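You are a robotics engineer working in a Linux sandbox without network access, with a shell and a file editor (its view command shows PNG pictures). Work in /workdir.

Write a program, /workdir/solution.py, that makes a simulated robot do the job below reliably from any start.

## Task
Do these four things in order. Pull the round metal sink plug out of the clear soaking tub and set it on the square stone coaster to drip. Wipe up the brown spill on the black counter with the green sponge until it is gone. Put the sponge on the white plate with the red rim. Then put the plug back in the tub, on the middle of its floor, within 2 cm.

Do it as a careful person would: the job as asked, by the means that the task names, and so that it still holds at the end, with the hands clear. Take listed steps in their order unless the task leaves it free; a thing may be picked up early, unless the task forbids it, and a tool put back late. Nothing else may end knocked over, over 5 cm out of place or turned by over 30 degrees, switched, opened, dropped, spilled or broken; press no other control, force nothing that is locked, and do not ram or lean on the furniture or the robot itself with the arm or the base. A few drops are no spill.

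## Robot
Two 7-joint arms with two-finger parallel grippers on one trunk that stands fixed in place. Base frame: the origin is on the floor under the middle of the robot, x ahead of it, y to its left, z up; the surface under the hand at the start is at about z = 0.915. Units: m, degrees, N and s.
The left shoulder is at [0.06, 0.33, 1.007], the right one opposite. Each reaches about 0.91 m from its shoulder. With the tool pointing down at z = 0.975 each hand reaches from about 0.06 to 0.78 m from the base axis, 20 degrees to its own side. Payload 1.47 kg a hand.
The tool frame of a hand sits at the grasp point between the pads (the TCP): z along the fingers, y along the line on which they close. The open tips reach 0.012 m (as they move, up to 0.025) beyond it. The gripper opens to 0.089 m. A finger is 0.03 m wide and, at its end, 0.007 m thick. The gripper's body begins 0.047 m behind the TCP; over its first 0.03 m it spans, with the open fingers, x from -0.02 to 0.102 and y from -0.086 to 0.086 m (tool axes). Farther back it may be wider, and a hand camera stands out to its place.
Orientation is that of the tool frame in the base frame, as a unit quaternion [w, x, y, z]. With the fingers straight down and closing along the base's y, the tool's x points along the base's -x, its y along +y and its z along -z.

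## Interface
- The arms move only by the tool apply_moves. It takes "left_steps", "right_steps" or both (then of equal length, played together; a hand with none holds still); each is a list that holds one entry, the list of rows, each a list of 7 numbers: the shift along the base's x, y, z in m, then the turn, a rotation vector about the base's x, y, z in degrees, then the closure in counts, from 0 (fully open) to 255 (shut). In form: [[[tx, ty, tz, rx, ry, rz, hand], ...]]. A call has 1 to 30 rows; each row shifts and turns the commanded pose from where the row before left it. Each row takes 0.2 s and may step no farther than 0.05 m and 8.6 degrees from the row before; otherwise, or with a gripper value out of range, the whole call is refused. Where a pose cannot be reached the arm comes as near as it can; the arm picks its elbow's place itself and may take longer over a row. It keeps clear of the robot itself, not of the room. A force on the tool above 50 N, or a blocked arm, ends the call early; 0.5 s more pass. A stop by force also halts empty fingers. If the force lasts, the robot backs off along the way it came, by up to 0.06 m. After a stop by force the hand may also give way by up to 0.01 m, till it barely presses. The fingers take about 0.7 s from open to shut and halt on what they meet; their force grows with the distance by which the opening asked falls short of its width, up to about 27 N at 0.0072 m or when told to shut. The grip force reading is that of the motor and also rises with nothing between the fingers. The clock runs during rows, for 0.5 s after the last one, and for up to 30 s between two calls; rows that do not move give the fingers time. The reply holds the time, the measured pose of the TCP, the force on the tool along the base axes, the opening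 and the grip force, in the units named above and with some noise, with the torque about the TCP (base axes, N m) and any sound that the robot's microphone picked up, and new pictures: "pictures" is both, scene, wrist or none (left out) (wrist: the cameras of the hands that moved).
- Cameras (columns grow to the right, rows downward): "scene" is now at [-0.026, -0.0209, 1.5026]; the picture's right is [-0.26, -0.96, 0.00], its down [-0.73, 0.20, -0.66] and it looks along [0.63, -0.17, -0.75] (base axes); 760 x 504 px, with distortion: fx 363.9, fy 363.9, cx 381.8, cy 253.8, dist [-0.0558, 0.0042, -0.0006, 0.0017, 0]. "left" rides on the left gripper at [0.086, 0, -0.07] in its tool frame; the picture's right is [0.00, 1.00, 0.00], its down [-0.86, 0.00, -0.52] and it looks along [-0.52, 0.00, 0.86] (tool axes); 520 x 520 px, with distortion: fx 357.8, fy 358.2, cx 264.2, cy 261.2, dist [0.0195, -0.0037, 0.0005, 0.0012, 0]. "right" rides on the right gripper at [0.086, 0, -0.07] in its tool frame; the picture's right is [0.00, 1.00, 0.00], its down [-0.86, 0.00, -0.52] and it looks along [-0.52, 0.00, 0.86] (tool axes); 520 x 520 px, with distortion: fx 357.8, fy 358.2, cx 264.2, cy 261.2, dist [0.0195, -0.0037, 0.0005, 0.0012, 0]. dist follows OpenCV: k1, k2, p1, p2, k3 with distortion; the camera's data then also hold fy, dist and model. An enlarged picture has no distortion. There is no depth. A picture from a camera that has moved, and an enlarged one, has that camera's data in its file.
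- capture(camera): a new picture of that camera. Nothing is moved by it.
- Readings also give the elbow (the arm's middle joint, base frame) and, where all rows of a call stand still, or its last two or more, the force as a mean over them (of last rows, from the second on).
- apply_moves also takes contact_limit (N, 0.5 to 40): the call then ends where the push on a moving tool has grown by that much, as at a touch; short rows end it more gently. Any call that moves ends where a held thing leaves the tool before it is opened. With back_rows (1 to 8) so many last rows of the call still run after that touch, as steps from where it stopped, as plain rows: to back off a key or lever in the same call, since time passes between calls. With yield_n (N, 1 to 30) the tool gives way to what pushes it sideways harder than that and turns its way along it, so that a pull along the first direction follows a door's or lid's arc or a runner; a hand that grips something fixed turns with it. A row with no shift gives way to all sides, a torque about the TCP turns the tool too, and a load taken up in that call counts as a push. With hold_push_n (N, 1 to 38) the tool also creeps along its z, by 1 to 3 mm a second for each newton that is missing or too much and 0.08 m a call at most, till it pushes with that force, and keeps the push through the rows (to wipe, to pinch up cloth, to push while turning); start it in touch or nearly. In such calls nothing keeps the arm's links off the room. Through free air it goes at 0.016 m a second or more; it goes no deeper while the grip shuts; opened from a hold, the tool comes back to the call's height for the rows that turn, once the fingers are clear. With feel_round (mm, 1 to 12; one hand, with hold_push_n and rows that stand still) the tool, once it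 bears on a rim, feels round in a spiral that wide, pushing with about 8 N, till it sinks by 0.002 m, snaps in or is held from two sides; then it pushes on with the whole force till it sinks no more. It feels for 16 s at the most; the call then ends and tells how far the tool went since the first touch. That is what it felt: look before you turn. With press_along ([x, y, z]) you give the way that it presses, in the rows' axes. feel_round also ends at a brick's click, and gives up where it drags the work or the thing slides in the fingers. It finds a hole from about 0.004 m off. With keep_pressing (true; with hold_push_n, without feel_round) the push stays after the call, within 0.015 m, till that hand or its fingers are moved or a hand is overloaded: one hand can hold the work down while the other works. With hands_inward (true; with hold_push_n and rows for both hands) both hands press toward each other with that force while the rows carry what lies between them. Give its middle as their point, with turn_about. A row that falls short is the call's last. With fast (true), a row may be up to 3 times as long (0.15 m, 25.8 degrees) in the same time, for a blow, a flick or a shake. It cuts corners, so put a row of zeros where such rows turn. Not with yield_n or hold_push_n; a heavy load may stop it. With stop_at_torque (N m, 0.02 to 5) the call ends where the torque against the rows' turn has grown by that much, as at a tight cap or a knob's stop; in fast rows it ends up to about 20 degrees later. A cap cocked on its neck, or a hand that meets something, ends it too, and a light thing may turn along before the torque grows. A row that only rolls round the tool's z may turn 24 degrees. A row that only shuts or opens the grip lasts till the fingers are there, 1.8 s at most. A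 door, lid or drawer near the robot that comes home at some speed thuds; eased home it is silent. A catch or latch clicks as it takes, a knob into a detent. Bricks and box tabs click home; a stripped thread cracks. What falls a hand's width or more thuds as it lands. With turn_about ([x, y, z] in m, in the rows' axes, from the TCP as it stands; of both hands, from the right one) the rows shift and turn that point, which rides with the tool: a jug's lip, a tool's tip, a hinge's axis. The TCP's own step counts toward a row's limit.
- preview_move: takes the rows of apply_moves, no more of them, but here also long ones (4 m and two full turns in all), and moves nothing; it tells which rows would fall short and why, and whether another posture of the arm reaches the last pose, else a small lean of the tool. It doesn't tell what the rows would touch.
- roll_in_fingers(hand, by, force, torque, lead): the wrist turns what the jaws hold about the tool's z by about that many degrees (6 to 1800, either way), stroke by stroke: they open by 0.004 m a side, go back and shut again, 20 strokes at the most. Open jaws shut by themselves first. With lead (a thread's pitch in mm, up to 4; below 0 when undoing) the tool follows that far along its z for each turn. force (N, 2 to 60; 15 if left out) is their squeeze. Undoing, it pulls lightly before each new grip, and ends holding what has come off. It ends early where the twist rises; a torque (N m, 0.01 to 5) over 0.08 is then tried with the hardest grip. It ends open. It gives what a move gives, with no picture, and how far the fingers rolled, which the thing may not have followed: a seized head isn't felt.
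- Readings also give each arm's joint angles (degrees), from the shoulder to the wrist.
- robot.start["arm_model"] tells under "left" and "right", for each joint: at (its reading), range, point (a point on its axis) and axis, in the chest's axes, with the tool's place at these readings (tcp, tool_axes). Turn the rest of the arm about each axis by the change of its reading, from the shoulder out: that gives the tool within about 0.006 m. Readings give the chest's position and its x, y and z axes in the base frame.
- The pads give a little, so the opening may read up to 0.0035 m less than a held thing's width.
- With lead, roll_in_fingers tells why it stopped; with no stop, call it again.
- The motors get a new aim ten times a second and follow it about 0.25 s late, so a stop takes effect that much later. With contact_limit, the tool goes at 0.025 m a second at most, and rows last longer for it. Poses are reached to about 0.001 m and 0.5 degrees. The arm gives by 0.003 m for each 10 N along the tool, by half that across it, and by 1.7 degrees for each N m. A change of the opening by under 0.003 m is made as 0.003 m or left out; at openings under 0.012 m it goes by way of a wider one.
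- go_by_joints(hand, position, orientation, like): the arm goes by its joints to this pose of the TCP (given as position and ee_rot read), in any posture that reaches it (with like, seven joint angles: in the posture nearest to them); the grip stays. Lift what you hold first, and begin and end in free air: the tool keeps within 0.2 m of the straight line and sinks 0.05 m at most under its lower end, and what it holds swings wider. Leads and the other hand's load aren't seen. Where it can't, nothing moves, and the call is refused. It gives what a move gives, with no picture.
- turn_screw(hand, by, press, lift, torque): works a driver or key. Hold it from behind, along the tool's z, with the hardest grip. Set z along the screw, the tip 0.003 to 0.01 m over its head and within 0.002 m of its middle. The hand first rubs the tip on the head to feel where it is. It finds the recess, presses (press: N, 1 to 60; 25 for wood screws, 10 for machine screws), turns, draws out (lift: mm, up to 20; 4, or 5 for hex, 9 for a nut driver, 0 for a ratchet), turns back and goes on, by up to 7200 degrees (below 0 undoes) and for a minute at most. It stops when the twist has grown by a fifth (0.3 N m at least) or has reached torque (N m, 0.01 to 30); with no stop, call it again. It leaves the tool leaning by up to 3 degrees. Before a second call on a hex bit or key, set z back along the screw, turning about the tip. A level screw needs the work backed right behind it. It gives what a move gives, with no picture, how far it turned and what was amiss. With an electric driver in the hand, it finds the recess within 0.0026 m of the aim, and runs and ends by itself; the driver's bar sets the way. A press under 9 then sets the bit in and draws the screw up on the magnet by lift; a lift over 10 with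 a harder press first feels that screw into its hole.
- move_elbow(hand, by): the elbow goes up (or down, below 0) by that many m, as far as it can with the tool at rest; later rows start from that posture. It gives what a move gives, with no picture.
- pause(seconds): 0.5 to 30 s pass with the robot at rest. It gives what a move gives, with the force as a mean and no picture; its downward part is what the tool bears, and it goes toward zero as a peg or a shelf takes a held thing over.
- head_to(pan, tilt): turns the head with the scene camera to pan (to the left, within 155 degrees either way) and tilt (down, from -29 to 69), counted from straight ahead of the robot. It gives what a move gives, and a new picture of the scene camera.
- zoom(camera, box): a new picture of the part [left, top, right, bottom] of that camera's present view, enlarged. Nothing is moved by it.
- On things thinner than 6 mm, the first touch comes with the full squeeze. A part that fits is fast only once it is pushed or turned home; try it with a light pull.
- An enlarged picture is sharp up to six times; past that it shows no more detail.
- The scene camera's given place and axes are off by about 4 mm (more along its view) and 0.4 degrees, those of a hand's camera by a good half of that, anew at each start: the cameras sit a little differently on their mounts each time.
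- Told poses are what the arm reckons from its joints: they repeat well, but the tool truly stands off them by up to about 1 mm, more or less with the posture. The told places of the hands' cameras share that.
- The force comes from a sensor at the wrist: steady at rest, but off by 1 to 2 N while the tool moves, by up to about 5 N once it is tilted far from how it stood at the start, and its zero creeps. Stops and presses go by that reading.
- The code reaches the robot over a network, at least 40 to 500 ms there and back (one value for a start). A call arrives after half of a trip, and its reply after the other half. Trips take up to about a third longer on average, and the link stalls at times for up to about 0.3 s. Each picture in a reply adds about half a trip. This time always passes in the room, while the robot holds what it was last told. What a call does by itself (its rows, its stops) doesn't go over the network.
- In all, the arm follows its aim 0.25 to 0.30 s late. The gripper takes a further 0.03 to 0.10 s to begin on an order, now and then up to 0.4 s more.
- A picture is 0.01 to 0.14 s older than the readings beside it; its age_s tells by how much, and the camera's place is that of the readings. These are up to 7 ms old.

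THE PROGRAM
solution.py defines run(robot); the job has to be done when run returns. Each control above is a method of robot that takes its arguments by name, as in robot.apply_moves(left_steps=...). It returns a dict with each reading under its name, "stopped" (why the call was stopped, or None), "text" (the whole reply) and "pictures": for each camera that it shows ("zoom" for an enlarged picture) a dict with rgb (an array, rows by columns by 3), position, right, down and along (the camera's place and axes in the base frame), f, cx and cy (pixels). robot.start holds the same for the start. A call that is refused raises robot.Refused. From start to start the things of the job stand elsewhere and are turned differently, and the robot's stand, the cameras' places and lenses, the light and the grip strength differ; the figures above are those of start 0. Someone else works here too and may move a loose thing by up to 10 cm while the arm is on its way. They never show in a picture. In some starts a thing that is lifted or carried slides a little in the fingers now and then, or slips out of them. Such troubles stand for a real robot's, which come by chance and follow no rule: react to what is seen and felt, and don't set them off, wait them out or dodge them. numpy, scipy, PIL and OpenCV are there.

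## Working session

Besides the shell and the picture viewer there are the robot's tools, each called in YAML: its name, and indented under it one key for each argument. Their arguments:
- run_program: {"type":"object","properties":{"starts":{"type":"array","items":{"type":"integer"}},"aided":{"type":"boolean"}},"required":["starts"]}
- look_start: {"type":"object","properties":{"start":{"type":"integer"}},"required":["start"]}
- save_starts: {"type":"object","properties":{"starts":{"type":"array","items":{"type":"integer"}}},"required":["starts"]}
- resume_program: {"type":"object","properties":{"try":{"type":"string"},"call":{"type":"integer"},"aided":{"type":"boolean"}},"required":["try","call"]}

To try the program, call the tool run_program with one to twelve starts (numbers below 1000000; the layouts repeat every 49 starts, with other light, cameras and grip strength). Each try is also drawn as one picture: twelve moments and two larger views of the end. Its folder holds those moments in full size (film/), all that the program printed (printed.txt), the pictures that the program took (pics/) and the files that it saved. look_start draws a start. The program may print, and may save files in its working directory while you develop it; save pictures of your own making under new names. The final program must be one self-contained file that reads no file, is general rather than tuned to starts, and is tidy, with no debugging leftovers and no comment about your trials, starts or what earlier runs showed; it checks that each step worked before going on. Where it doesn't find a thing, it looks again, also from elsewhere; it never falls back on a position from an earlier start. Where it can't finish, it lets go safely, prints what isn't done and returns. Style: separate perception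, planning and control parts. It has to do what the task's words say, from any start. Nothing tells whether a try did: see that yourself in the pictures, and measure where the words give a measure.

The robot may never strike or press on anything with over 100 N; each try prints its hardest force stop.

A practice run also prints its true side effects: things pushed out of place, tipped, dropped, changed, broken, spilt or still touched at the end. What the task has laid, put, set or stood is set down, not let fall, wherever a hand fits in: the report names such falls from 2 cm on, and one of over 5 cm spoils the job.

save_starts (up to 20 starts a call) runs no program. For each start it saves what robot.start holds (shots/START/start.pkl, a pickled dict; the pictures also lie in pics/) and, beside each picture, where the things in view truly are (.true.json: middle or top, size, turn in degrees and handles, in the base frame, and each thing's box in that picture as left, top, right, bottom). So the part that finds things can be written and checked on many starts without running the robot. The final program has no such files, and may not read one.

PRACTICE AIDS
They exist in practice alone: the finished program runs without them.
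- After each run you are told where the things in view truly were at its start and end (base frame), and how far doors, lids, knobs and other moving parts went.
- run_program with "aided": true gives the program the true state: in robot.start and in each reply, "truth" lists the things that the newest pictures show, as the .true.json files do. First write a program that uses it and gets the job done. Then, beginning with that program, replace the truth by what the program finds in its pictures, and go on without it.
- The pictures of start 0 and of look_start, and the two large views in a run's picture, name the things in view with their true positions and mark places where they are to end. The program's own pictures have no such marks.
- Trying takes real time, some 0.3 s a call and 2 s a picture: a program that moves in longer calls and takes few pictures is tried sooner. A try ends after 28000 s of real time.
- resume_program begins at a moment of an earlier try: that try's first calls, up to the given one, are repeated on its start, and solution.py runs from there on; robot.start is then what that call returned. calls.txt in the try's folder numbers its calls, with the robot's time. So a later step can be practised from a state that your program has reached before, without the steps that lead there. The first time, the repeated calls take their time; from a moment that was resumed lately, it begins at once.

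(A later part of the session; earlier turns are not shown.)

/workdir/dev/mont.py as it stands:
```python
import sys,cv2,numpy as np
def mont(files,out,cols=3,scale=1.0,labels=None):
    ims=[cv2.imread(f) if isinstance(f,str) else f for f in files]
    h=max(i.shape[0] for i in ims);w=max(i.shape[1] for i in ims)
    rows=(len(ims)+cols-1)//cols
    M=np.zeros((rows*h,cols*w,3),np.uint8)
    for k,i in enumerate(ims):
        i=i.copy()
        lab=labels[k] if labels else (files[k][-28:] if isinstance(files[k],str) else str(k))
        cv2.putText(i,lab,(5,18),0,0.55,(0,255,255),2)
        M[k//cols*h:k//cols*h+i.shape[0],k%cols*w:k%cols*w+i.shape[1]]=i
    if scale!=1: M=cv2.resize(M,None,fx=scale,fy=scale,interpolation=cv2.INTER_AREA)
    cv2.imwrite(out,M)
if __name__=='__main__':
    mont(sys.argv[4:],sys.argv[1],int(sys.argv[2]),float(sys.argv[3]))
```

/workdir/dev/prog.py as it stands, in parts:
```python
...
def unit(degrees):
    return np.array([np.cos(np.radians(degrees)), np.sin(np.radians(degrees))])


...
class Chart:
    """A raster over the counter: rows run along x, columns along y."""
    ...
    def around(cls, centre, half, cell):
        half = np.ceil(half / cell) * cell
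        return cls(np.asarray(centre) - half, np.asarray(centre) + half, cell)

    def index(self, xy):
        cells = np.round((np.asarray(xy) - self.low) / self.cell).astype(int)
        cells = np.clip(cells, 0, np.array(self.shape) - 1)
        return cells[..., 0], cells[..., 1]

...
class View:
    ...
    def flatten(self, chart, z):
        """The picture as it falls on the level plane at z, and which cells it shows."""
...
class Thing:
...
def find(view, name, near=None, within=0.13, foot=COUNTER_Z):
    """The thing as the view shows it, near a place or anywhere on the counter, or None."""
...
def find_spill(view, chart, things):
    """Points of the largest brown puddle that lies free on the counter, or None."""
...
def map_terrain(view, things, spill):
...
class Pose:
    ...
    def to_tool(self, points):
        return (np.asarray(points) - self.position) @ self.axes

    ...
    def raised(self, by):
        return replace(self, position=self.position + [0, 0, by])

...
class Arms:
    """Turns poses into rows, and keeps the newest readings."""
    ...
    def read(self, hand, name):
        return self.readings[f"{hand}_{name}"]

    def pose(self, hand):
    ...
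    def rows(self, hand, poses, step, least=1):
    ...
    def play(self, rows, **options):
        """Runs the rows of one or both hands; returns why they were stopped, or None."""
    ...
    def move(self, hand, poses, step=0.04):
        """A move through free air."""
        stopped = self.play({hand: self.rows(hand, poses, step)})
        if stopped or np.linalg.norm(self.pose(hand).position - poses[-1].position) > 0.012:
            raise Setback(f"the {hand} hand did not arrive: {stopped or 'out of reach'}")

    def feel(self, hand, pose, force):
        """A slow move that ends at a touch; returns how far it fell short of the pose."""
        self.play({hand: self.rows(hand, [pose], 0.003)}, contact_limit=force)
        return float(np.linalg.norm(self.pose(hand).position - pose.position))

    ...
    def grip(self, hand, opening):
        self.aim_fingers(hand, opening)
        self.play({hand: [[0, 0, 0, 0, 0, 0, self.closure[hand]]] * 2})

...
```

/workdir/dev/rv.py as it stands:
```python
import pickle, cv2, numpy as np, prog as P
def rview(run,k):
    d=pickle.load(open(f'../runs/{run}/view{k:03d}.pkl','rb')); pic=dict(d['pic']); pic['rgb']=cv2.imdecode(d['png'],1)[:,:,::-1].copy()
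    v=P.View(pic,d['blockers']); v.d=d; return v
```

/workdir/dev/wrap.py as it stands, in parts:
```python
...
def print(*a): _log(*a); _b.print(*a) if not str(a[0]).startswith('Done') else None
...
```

```bash
cd /workdir/runs; grep -nE "MESS|WIPE|v1 " 009_start20/log.txt | cut -c1-150;  grep -nE "MESS|WIPE" 009_start10/log.txt | cut -c1-150; sed -n '/Done: putting the sponge/,/#105/p' 009_start2/log.txt | cut -c1-170; cd ../dev; python3 - <<'E'
from rv import *
from mont import mont
run='009_start20'
ims=[]
ch=P.Chart.around((0.52,0.18),0.15,0.001)
th=[P.Thing('tub',np.array([0.565,-0.03]),90,0.915,1),P.Thing('coaster',np.array([0.404,0.086]),-22,0.915,1)]
for k,c in ((1,P.Chart(P.WORK_LOW,P.WORK_HIGH,0.003)),(7,P.Chart.around((0.52,0.18),0.15,0.002)),(15,P.Chart.around((0.52,0.18),0.15,0.002))):
    v=rview(run,k); im=v.flatten(ch,0.915)[0]; sp=P.find_spill(v,c,th); 
    ims.append(im[::-1,::-1,::-1].astype(np.uint8).copy())
    if sp is not None: print(k,sp.mean(0),len(sp)*c.cell**2); im[ch.index(sp)]=(0,255,255)
    ims.append(im[::-1,::-1,::-1].astype(np.uint8).copy())
ims+=[cv2.resize(cv2.imread(f'../runs/009_start10/mess{k}.png'),None,fx=1.5,fy=1.5)[:,a:a+301] for k in (0,2,5) for a in (0,302)]
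mont(ims,'m1.png',6,0.85)
E
```

```text
2:   FIND v1 plate near None foot 0.915 -> [0.39, -0.254] yaw 0 score 0.85 err [4, 4] 
3:   FIND v1 coaster near None foot 0.915 -> [0.407, 0.091] yaw 68 score 0.86 err [3, 5] 
4:   FIND v1 sponge near None foot 0.915 -> [0.779, 0.187] yaw 90 score 0.63 err [-1, 7] 
5:   FIND v1 tub near None foot 0.915 -> [0.57, -0.027] yaw 90 score 0.54 err [5, 3] 
61:   MESS v15 round 0 predicted 1.0000 puddles 1036 dirt 1.000 cells 3861
62:   WIPE facing -98 length 1.96 left 1.000  (0.2s)
78:   MESS v17 round 1 predicted 1.0000 puddles 76 dirt 1.000 cells 2880
79:   WIPE facing 42 length 1.77 left 1.000  (0.2s)
97:   MESS v19 round 2 predicted 1.0000 puddles 62 dirt 1.000 cells 1258
98:   WIPE facing -108 length 1.38 left 1.000  (0.2s)
111:   MESS v21 round 3 predicted 1.0000 puddles 63 dirt 1.000 cells 798
112:   WIPE facing 62 length 1.05 left 1.000  (0.2s)
124:   MESS v23 round 4 predicted 1.0000 puddles 0 dirt 1.000 cells 663
125:   WIPE facing -88 length 1.17 left 1.000  (0.2s)
137:   MESS v25 round 5 predicted 1.0000 puddles 0 dirt 1.000 cells 185
138:   WIPE facing 42 length 1.18 left 1.000  (0.2s)
150:   MESS v27 round 6 predicted 1.0000 puddles 0 dirt 1.000 cells 136
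45:   MESS v12 round 0 predicted 1.0000 puddles 1714 dirt 1.000 cells 3992
46:   WIPE facing -48 length 1.16 left 1.000  (0.2s)
57:   MESS v14 round 1 predicted 1.0000 puddles 0 dirt 1.000 cells 2594
58:   WIPE facing -98 length 0.85 left 1.000  (0.2s)
69:   MESS v16 round 2 predicted 1.0000 puddles 0 dirt 1.000 cells 657
70:   WIPE facing -68 length 0.64 left 1.000  (0.2s)
81:   MESS v18 round 3 predicted 1.0000 puddles 0 dirt 1.000 cells 324
82:   WIPE facing 72 length 0.26 left 1.000  (0.2s)
92:   MESS v20 round 4 predicted 1.0000 puddles 0 dirt 1.000 cells 250
93:   WIPE facing 72 length 0.25 left 1.000  (0.2s)
103:   MESS v22 round 5 predicted 1.0000 puddles 0 dirt 1.000 cells 200
104:   WIPE facing 72 length 0.25 left 1.000  (0.2s)
114:   MESS v24 round 6 predicted 1.0000 puddles 0 dirt 1.000 cells 173
Done: putting the sponge on the plate.
  #80 t190 l n10  p[0.4457, 0.0745, 1.068] F[-0.4, -0.3, -0.2] w0.0404 ff0.1 q4 104 q7 -0 el[0.09, 0.31, 1.3] 
   FIND v24 coaster near [0.443, 0.077] foot 0.915 -> [0.446, 0.086] yaw 63 score 0.81 err [-2, 3] 
   FIND v24 plug near [0.445, 0.075] foot 0.924 -> [0.448, 0.085] yaw 0 score 0.62 err [-4, 3] 
  #82 t192 l n2  p[0.4488, 0.0857, 1.008] F[-0.1, -0.1, 0.0] w0.0404 ff0.0 q4 114 q7 -1 el[0.09, 0.31, 1.3] 
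   FIND v25 plug near [0.448, 0.085] foot 0.924 -> [0.448, 0.084] yaw 0 score 0.62 err [-4, 2] 
  #84 t193 l n1  p[0.4472, 0.0842, 1.0073] F[-0.1, -0.1, -0.2] w0.0404 ff0.1 q4 114 q7 -0 el[0.09, 0.31, 1.3] 
  #85 t197 l n17 {'contact_limit': 4.0} p[0.4491, 0.0837, 0.958] F[0.0, 0.0, 0.1] w0.0404 ff0.0 q4 120 q7 -0 el[0.1, 0.3, 1.3] 
  #86 t199 l n2  p[0.449, 0.0838, 0.9577] F[0.0, 0.0, 0.4] w0.0204 ff28.1 q4 120 q7 -1 el[0.1, 0.3, 1.3] 
  #87 t200 l n2  p[0.4488, 0.084, 0.9818] F[-0.1, 0.1, 0.0] w0.0000 ff21.4 q4 117 q7 -1 el[0.09, 0.31, 1.3] STOP stopped in row 2 (left hand): the held thing left the too
Trying again: the plug is not in the fingers.
  #88 t202 l n3  p[0.4482, 0.0849, 1.0681] F[0.0, -0.2, -0.2] w0.0400 ff0.0 q4 105 q7 -1 el[0.08, 0.31, 1.3] 
   FIND v26 coaster near [0.446, 0.086] foot 0.915 -> [0.446, 0.086] yaw 63 score 0.82 err [-2, 3] 
   FIND v26 plug near [0.448, 0.085] foot 0.924 -> [0.447, 0.085] yaw 0 score 0.63 err [-4, 3] 
  #90 t204 l n2  p[0.4463, 0.0843, 1.0074] F[-0.1, -0.2, -0.3] w0.0400 ff0.0 q4 114 q7 -0 el[0.09, 0.31, 1.3] 
   FIND v27 plug near [0.447, 0.085] foot 0.924 -> [0.446, 0.085] yaw 0 score 0.61 err [-5, 3] 
  #92 t205 l n1  p[0.4467, 0.0857, 1.0069] F[0.1, -0.1, -0.1] w0.0400 ff0.0 q4 114 q7 -0 el[0.09, 0.31, 1.3] 
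  #93 t209 l n17 {'contact_limit': 4.0} p[0.4468, 0.0857, 0.9573] F[0.0, 0.0, -0.5] w0.0400 ff0.1 q4 120 q7 -0 el[0.1, 0.3, 1.3] 
  #94 t211 l n2  p[0.4468, 0.0857, 0.9576] F[0.3, 0.5, 0.0] w0.0196 ff28.4 q4 120 q7 -1 el[0.1, 0.3, 1.3] 
  #95 t212 l n2  p[0.4465, 0.0852, 0.9825] F[0.2, -0.1, -0.2] w0.0000 ff23.0 q4 118 q7 -1 el[0.09, 0.31, 1.3] STOP stopped in row 2 (left hand): the held thing left the t
Trying again: the plug is not in the fingers.
  #96 t214 l n3  p[0.4461, 0.085, 1.0679] F[0.2, 0.4, 0.6] w0.0400 ff0.0 q4 105 q7 -1 el[0.08, 0.31, 1.3] 
   FIND v28 coaster near [0.446, 0.086] foot 0.915 -> [0.446, 0.086] yaw 63 score 0.87 err [-2, 3] 
   FIND v28 plug near [0.446, 0.085] foot 0.924 -> [0.447, 0.083] yaw 0 score 0.65 err [-4, 2] 
  #98 t216 l n2  p[0.4464, 0.0832, 1.0071] F[-0.1, 0.0, -0.3] w0.0400 ff0.1 q4 114 q7 -1 el[0.09, 0.31, 1.3] 
   FIND v29 plug near [0.447, 0.083] foot 0.924 -> [0.446, 0.083] yaw 0 score 0.64 err [-5, 2] 
  #100 t217 l n1  p[0.4469, 0.0833, 1.0071] F[-0.4, 0.0, -0.3] w0.0400 ff0.2 q4 114 q7 -0 el[0.09, 0.31, 1.3] 
  #101 t221 l n17 {'contact_limit': 4.0} p[0.4467, 0.0825, 0.958] F[-0.2, -0.5, 0.3] w0.0400 ff0.0 q4 120 q7 -0 el[0.1, 0.3, 1.3] 
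  #102 t223 l n2  p[0.4467, 0.0826, 0.9577] F[-0.3, -0.4, 0.4] w0.0196 ff27.8 q4 120 q7 -0 el[0.1, 0.3, 1.3] 
  #103 t224 l n2  p[0.4464, 0.0829, 0.9824] F[0.0, 0.4, 0.1] w0.0188 ff1.8 q4 118 q7 -0 el[0.09, 0.31, 1.3] 
  #104 t225 l n14  p[0.4511, 0.081, 0.9804] F[-0.1, 0.3, -0.4] w0.0000 ff22.1 q4 117 q7 -0 el[0.1, 0.31, 1.3] STOP stopped in row 1 (left hand): the held thing left the t
Trying again: the plug is not in the fingers.
  #105 t226 l n3  p[0.4506, 0.0819, 1.0668] F[0.0, -0.3, -0.2] w0.0400 ff0.1 q4 104 q7 -1 el[0.09, 0.31, 1.3] 
1 [0.52577346 0.20204805] 0.003933
7 [0.52435035 0.17850348] 0.006895999999999999
15 [0.52355403 0.17742436] 0.004072
```

View /workdir/dev/m1.png

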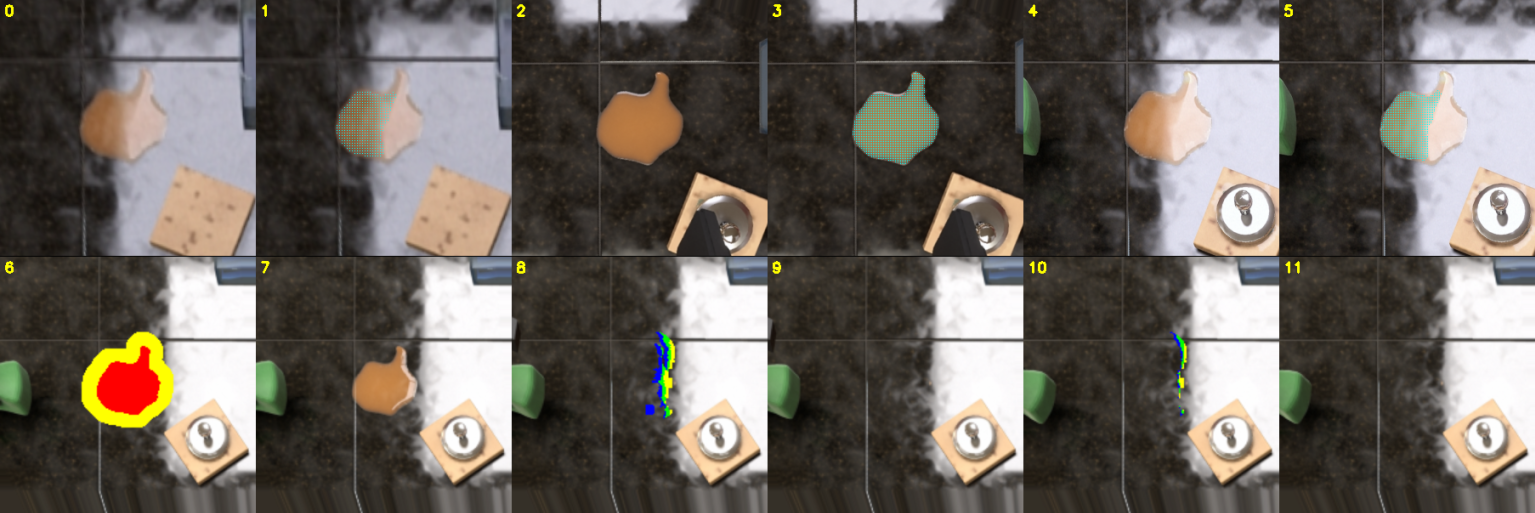

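```bash
cd /workdir/runs; sed -n '/#105/,/#124/p' 009_start2/log.txt | cut -c1-150 | grep -v coaster; grep -B3 -A8 "#69" 009_start25/log.txt | cut -c1-150; cd ../dev; cat > t_terr2.py <<'E'
from rv import *
from mont import mont
import glob,os,sys
ims=[];labs=[]
for d in sorted(glob.glob('../runs/00[789]_*'))[int(sys.argv[1]):int(sys.argv[2])]:
    run=os.path.basename(d); v=rview(run,1)
    th=[P.find(v,n) for n in ('plate','coaster','sponge','tub')]
    sp=P.find_spill(v,P.Chart(P.WORK_LOW,P.WORK_HIGH,0.003),th)
    T=P.map_terrain(v,th,sp); ch=P.Chart(P.WORK_LOW,P.WORK_HIGH,0.003); im=v.flatten(ch,0.915)[0]; ix=T.chart.index(ch.xy)
    for m,c in ((T.clutter[ix],(255,0,255)),(T.inside[ix]>0,(0,255,255))): im[m&~P.ndimage.binary_erosion(m)]=c
    ims.append(im[::-1,::-1,::-1].astype(np.uint8).copy()); labs.append(run)
mont(ims,'m1.png',4,1.0,labs)
E
python3 t_terr2.py 7 19
```

```text
  #105 t226 l n3  p[0.4506, 0.0819, 1.0668] F[0.0, -0.3, -0.2] w0.0400 ff0.1 q4 104 q7 -1 el[0.09, 0.31, 1.3] 
   FIND v30 plug near [0.451, 0.081] foot 0.924 -> [0.445, 0.082] yaw 0 score 0.62 err [-4, 2] 
  #107 t228 l n2  p[0.4447, 0.0818, 1.0083] F[-0.2, -0.2, -0.1] w0.0400 ff0.0 q4 114 q7 -1 el[0.09, 0.31, 1.3] 
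   FIND v31 plug near [0.445, 0.082] foot 0.924 -> [0.445, 0.083] yaw 0 score 0.64 err [-4, 3] 
  #109 t230 l n1  p[0.4449, 0.0823, 1.0072] F[0.2, 0.0, 0.3] w0.0400 ff0.1 q4 114 q7 -1 el[0.09, 0.31, 1.3] 
  #110 t234 l n17 {'contact_limit': 4.0} p[0.4449, 0.0825, 0.9579] F[-0.1, 0.1, 0.4] w0.0400 ff0.1 q4 120 q7 -0 el[0.1, 0.3, 1.3] 
  #111 t235 l n2  p[0.4449, 0.0825, 0.9583] F[-0.1, 0.0, 0.5] w0.0196 ff28.0 q4 120 q7 -0 el[0.1, 0.3, 1.3] 
  #112 t237 l n2  p[0.4449, 0.0823, 0.9822] F[0.1, -0.1, 0.3] w0.0000 ff22.2 q4 118 q7 -0 el[0.09, 0.31, 1.3] STOP stopped in row 2 (left hand): the h
Trying again: the plug is not in the fingers.
  #113 t238 l n3  p[0.4449, 0.0827, 1.0674] F[-0.1, -0.3, -0.5] w0.0400 ff0.1 q4 105 q7 -1 el[0.08, 0.31, 1.3] 
   FIND v32 plug near [0.445, 0.082] foot 0.924 -> [0.445, 0.083] yaw 0 score 0.63 err [-4, 3] 
  #115 t240 l n2  p[0.4444, 0.0819, 1.0071] F[-0.6, -0.6, 0.2] w0.0400 ff0.0 q4 114 q7 -1 el[0.09, 0.31, 1.3] 
   FIND v33 plug near [0.445, 0.083] foot 0.924 -> [0.445, 0.083] yaw 0 score 0.61 err [-4, 3] 
  #117 t242 l n1  p[0.4459, 0.0838, 1.008] F[0.0, -0.3, 0.1] w0.0400 ff0.1 q4 114 q7 -1 el[0.09, 0.31, 1.3] 
  #118 t246 l n17 {'contact_limit': 4.0} p[0.4452, 0.0816, 0.9569] F[0.2, 0.2, 0.3] w0.0400 ff0.1 q4 120 q7 0 el[0.1, 0.3, 1.3] 
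  #119 t248 l n2  p[0.4453, 0.0817, 0.9571] F[0.5, 0.4, 0.5] w0.0196 ff28.2 q4 120 q7 0 el[0.1, 0.3, 1.3] 
  #120 t249 l n2  p[0.4454, 0.0816, 0.9816] F[0.2, -0.2, -0.5] w0.0196 ff27.5 q4 118 q7 -0 el[0.09, 0.31, 1.3] 
  #121 t252 l n14  p[0.6478, 0.0212, 1.0332] F[0.1, -0.3, -0.7] w0.0196 ff28.5 q4 44 q7 3 el[0.28, 0.23, 1.18] 
   truth plug [0.449, 0.08, 0.937] -> [0.652, 0.019, 1.014] tilt 2
   FIND v34 tub near [0.648, 0.022] foot 0.915 -> [0.646, 0.021] yaw 90 score 0.83 err [-6, 1] 
  #123 t255 l n1  p[0.6456, 0.0203, 1.0328] F[0.0, 0.3, -0.4] w0.0196 ff27.6 q4 48 q7 3 el[0.27, 0.23, 1.19] 
  #124 t261 l n30 {'contact_limit': 3.0} p[0.6455, 0.0203, 0.9519] F[0.3, -0.4, 0.8] w0.0196 ff28.0 q4 60 q7 4 el[0.27, 0.24, 1.19] touch
  #66 t166 r n17 {'contact_limit': 4.0} p[0.2345, 0.166, 0.9568] F[-0.2, -0.2, 0.4] w0.0400 ff0.0 q4 104 q7 10 el[0.15, -0.24, 1.28] 
  #67 t167 r n2  p[0.2344, 0.1659, 0.9567] F[-0.2, -0.2, 0.4] w0.0208 ff27.8 q4 105 q7 10 el[0.15, -0.25, 1.28] 
  #68 t168 r n2  p[0.234, 0.1652, 0.9802] F[-0.1, -0.2, -0.1] w0.0208 ff28.4 q4 102 q7 9 el[0.14, -0.25, 1.28] 
  #69 t171 r n23  p[0.3297, 0.0463, 0.9721] F[0.0, -0.2, 0.3] w0.0000 ff22.0 q4 118 q7 -3 el[0.08, -0.29, 1.3] STOP stopped in row 9 (right hand): the
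Trying again: the plug is not in the fingers.
  #70 t176 r n21  p[0.1998, -0.6003, 1.2309] F[-0.1, 0.1, 0.5] w0.0000 ff21.5 q4 95 q7 -41 el[-0.06, -0.34, 1.28] 
  #71 t180 l n17  p[0.3296, 0.0458, 1.0573] F[0.0, 0.2, 0.2] w0.0405 ff0.1 q4 120 q7 3 el[0.05, 0.37, 1.3] 
   truth plug [0.234, 0.166, 0.937] -> [0.316, 0.07, 0.928] tilt 0
   FIND v21 plug near [0.329, 0.047] foot 0.915 -> [0.313, 0.076] yaw 0 score 0.64 err [-3, 6] 
  #73 t181 l n1  p[0.3126, 0.0763, 1.0588] F[-0.1, 0.1, -0.3] w0.0405 ff0.1 q4 125 q7 4 el[0.03, 0.4, 1.3] 
   FIND v22 plug near [0.313, 0.076] foot 0.915 -> [0.313, 0.076] yaw 0 score 0.73 err [-3, 6] 
  #75 t183 l n2  p[0.3129, 0.0763, 0.9983] F[-0.2, 0.0, -0.2] w0.0405 ff0.1 q4 134 q7 4 el[0.03, 0.39, 1.3] 
```

View /workdir/dev/m1.png

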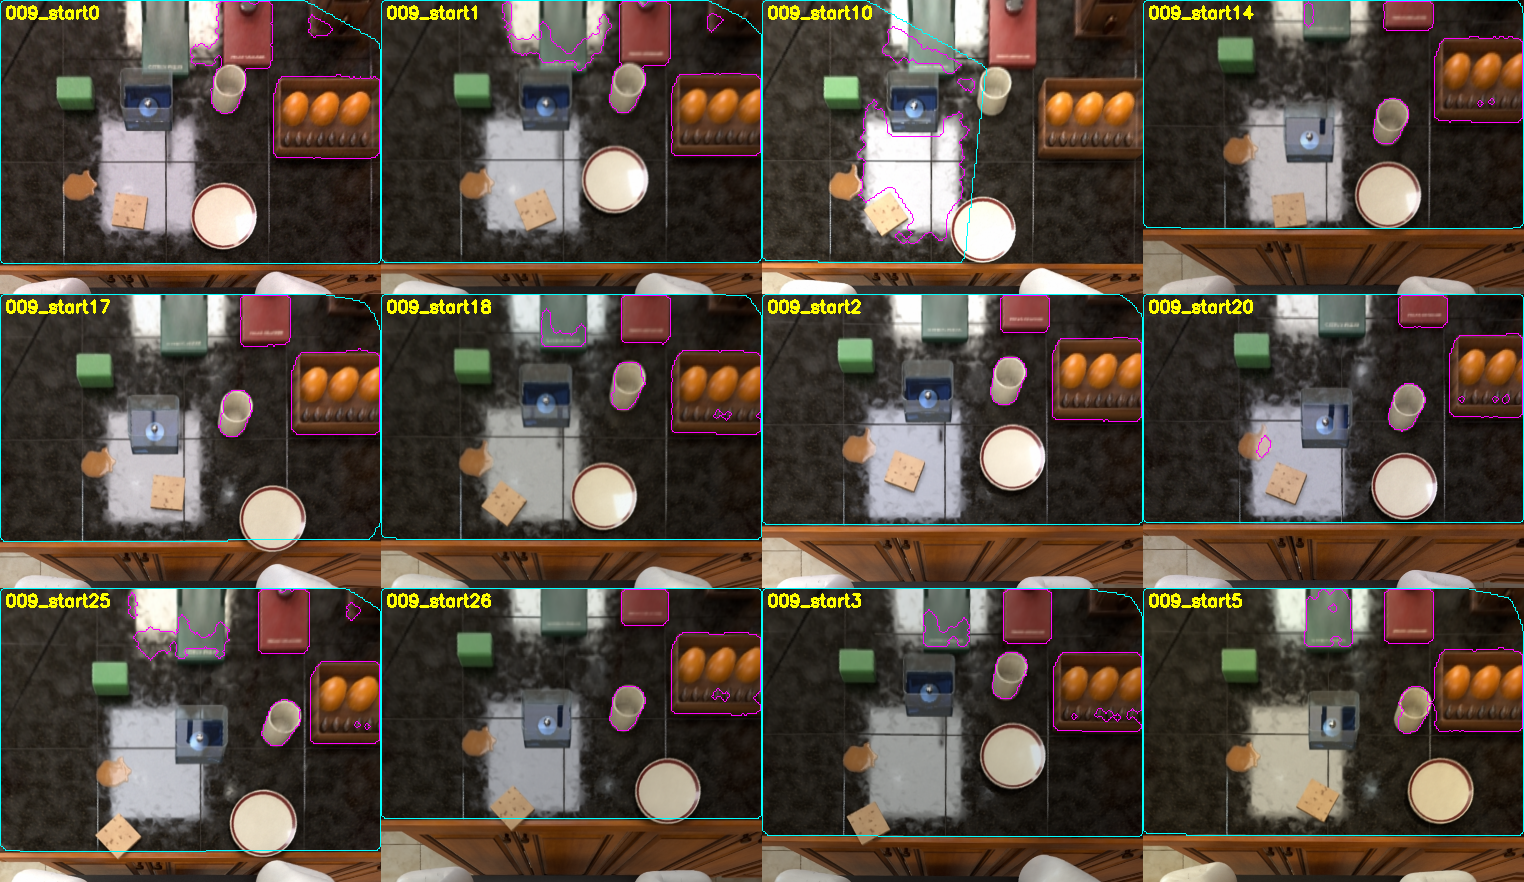

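```bash
cd /workdir; sed -n 84,88p runs/009_start2/calls.txt; cat dev/prog.py > solution.py; cat >> solution.py <<'E'

def run(robot):
    arms = Arms(robot); arms.closure['left'] = 255; h = 'left'
    def truth():
        r = robot.capture(camera='left'); t = [t for t in r['truth'] if t['name'] == 'plug'][0]
        return np.array(t['centre']), t['tilt']
    home = arms.pose(h)
    for k, (dx, dz) in enumerate([(None, 0), (0, 0), (0.005, 0), (0.005, 0.001), (0.008, 0), (-0.005, 0), (0.005, 0), (0.005, 0.003), (0.010, 0), (0.005, 0)]):
        if dx is not None:
            arms.grip(h, 0.04); c, _ = truth()
            p = replace(home, position=np.array([*(c[:2] - dx * unit(home.facing)), 0.9577 + dz]))
            arms.move(h, [p.raised(0.02), p], 0.01); arms.grip(h, 0.0)
        p = arms.pose(h); c0, _ = truth(); w = arms.read(h, 'gripper_width')
        st = arms.play({h: arms.rows(h, [p.raised(0.024)], 0.015)})
        robot.pause(seconds=1.0); c, tilt = truth()
        print(k, 't%.0f' % arms.readings['clock'], 'knob in tool', np.round(p.to_tool(c0), 4), 'w', w, '->', 'LEFT' if st else 'held', np.round(c - c0, 3), tilt)
        if not st: arms.feel(h, p.raised(-0.005), 3.0)
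E
```

```text
84 193.2 s apply_moves
85 197.4 s apply_moves
86 199.0 s apply_moves
87 200.3 s apply_moves
88 201.7 s apply_moves
```

resume_program:
  try: "009_start2"
  call: 86
  aided: true

```text
start 2: the program ran to its end; ended at 307 s after 85 calls; force stops 0; side effects: utility sink drain plug is still touched; picture: runs/010_start2/film.png
truly, at the start (base frame, m): plug middle [0.652, 0.02, 0.932], turned -90.0 degrees; travertine coaster middle [0.448, 0.091, 0.919], turned 69.0 degrees; green sponge middle [0.78, 0.23, 0.93]; side plate middle [0.477, -0.226, 0.925], turned 4.0 degrees; soaking tub middle [0.652, 0.02, 0.945], turned -90.0 degrees; nut dish middle [0.692, -0.21, 0.938], turned -90.0 degrees; pecan in its shell middle [0.645, -0.385, 0.931], turned -90.0 degrees
truly, at the end (base frame, m): plug middle [0.452, 0.08, 0.938], turned -105.0 degrees; travertine coaster middle [0.448, 0.082, 0.919], turned 63.0 degrees; green sponge middle [0.476, -0.23, 0.936]; side plate middle [0.477, -0.226, 0.925], turned 4.0 degrees; soak tub top [0.652, 0.02, 0.919], turned -90.0 degrees; soaking tub middle [0.652, 0.02, 0.945], turned -90.0 degrees; nut dish middle [0.692, -0.21, 0.938], turned -90.0 degrees; drinking glass middle [0.396, 0.209, 0.56], turned -72.0 degrees
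truly, parts that move: citrus press lever turns from 0 (shut) to 92 (open) degrees: 0 at the start, 0 to 0 on the way, 0 at the end
0 t200 knob in tool [0.0033 0.0001 0.02  ] w 0.0204 -> held [0.    0.    0.015] 1
1 t212 knob in tool [-0.0004  0.0004  0.0194] w 0.0196 -> held [ 0.001  0.001 -0.001] 0
2 t222 knob in tool [0.0043 0.0005 0.0204] w 0.0196 -> LEFT [ 0.     0.    -0.001] 0
3 t230 knob in tool [ 0.0049 -0.0002  0.021 ] w 0.0196 -> held [0.    0.    0.024] 0
4 t242 knob in tool [0.0084 0.0002 0.0195] w 0.0196 -> held [0.    0.    0.024] 0
5 t254 knob in tool [-0.0047  0.0004  0.0193] w 0.0196 -> held [-0.001  0.001  0.024] 0
6 t267 knob in tool [0.0051 0.0002 0.0191] w 0.0196 -> held [0.    0.    0.024] 0
7 t278 knob in tool [ 0.0057 -0.0002  0.0223] w 0.0196 -> held [ 0.    -0.001  0.024] 0
8 t290 knob in tool [0.0104 0.     0.0196] w 0.0196 -> held [-0.001  0.     0.024] 0
9 t302 knob in tool [0.0059 0.0006 0.0195] w 0.0196 -> held [0.    0.    0.024] 0
```

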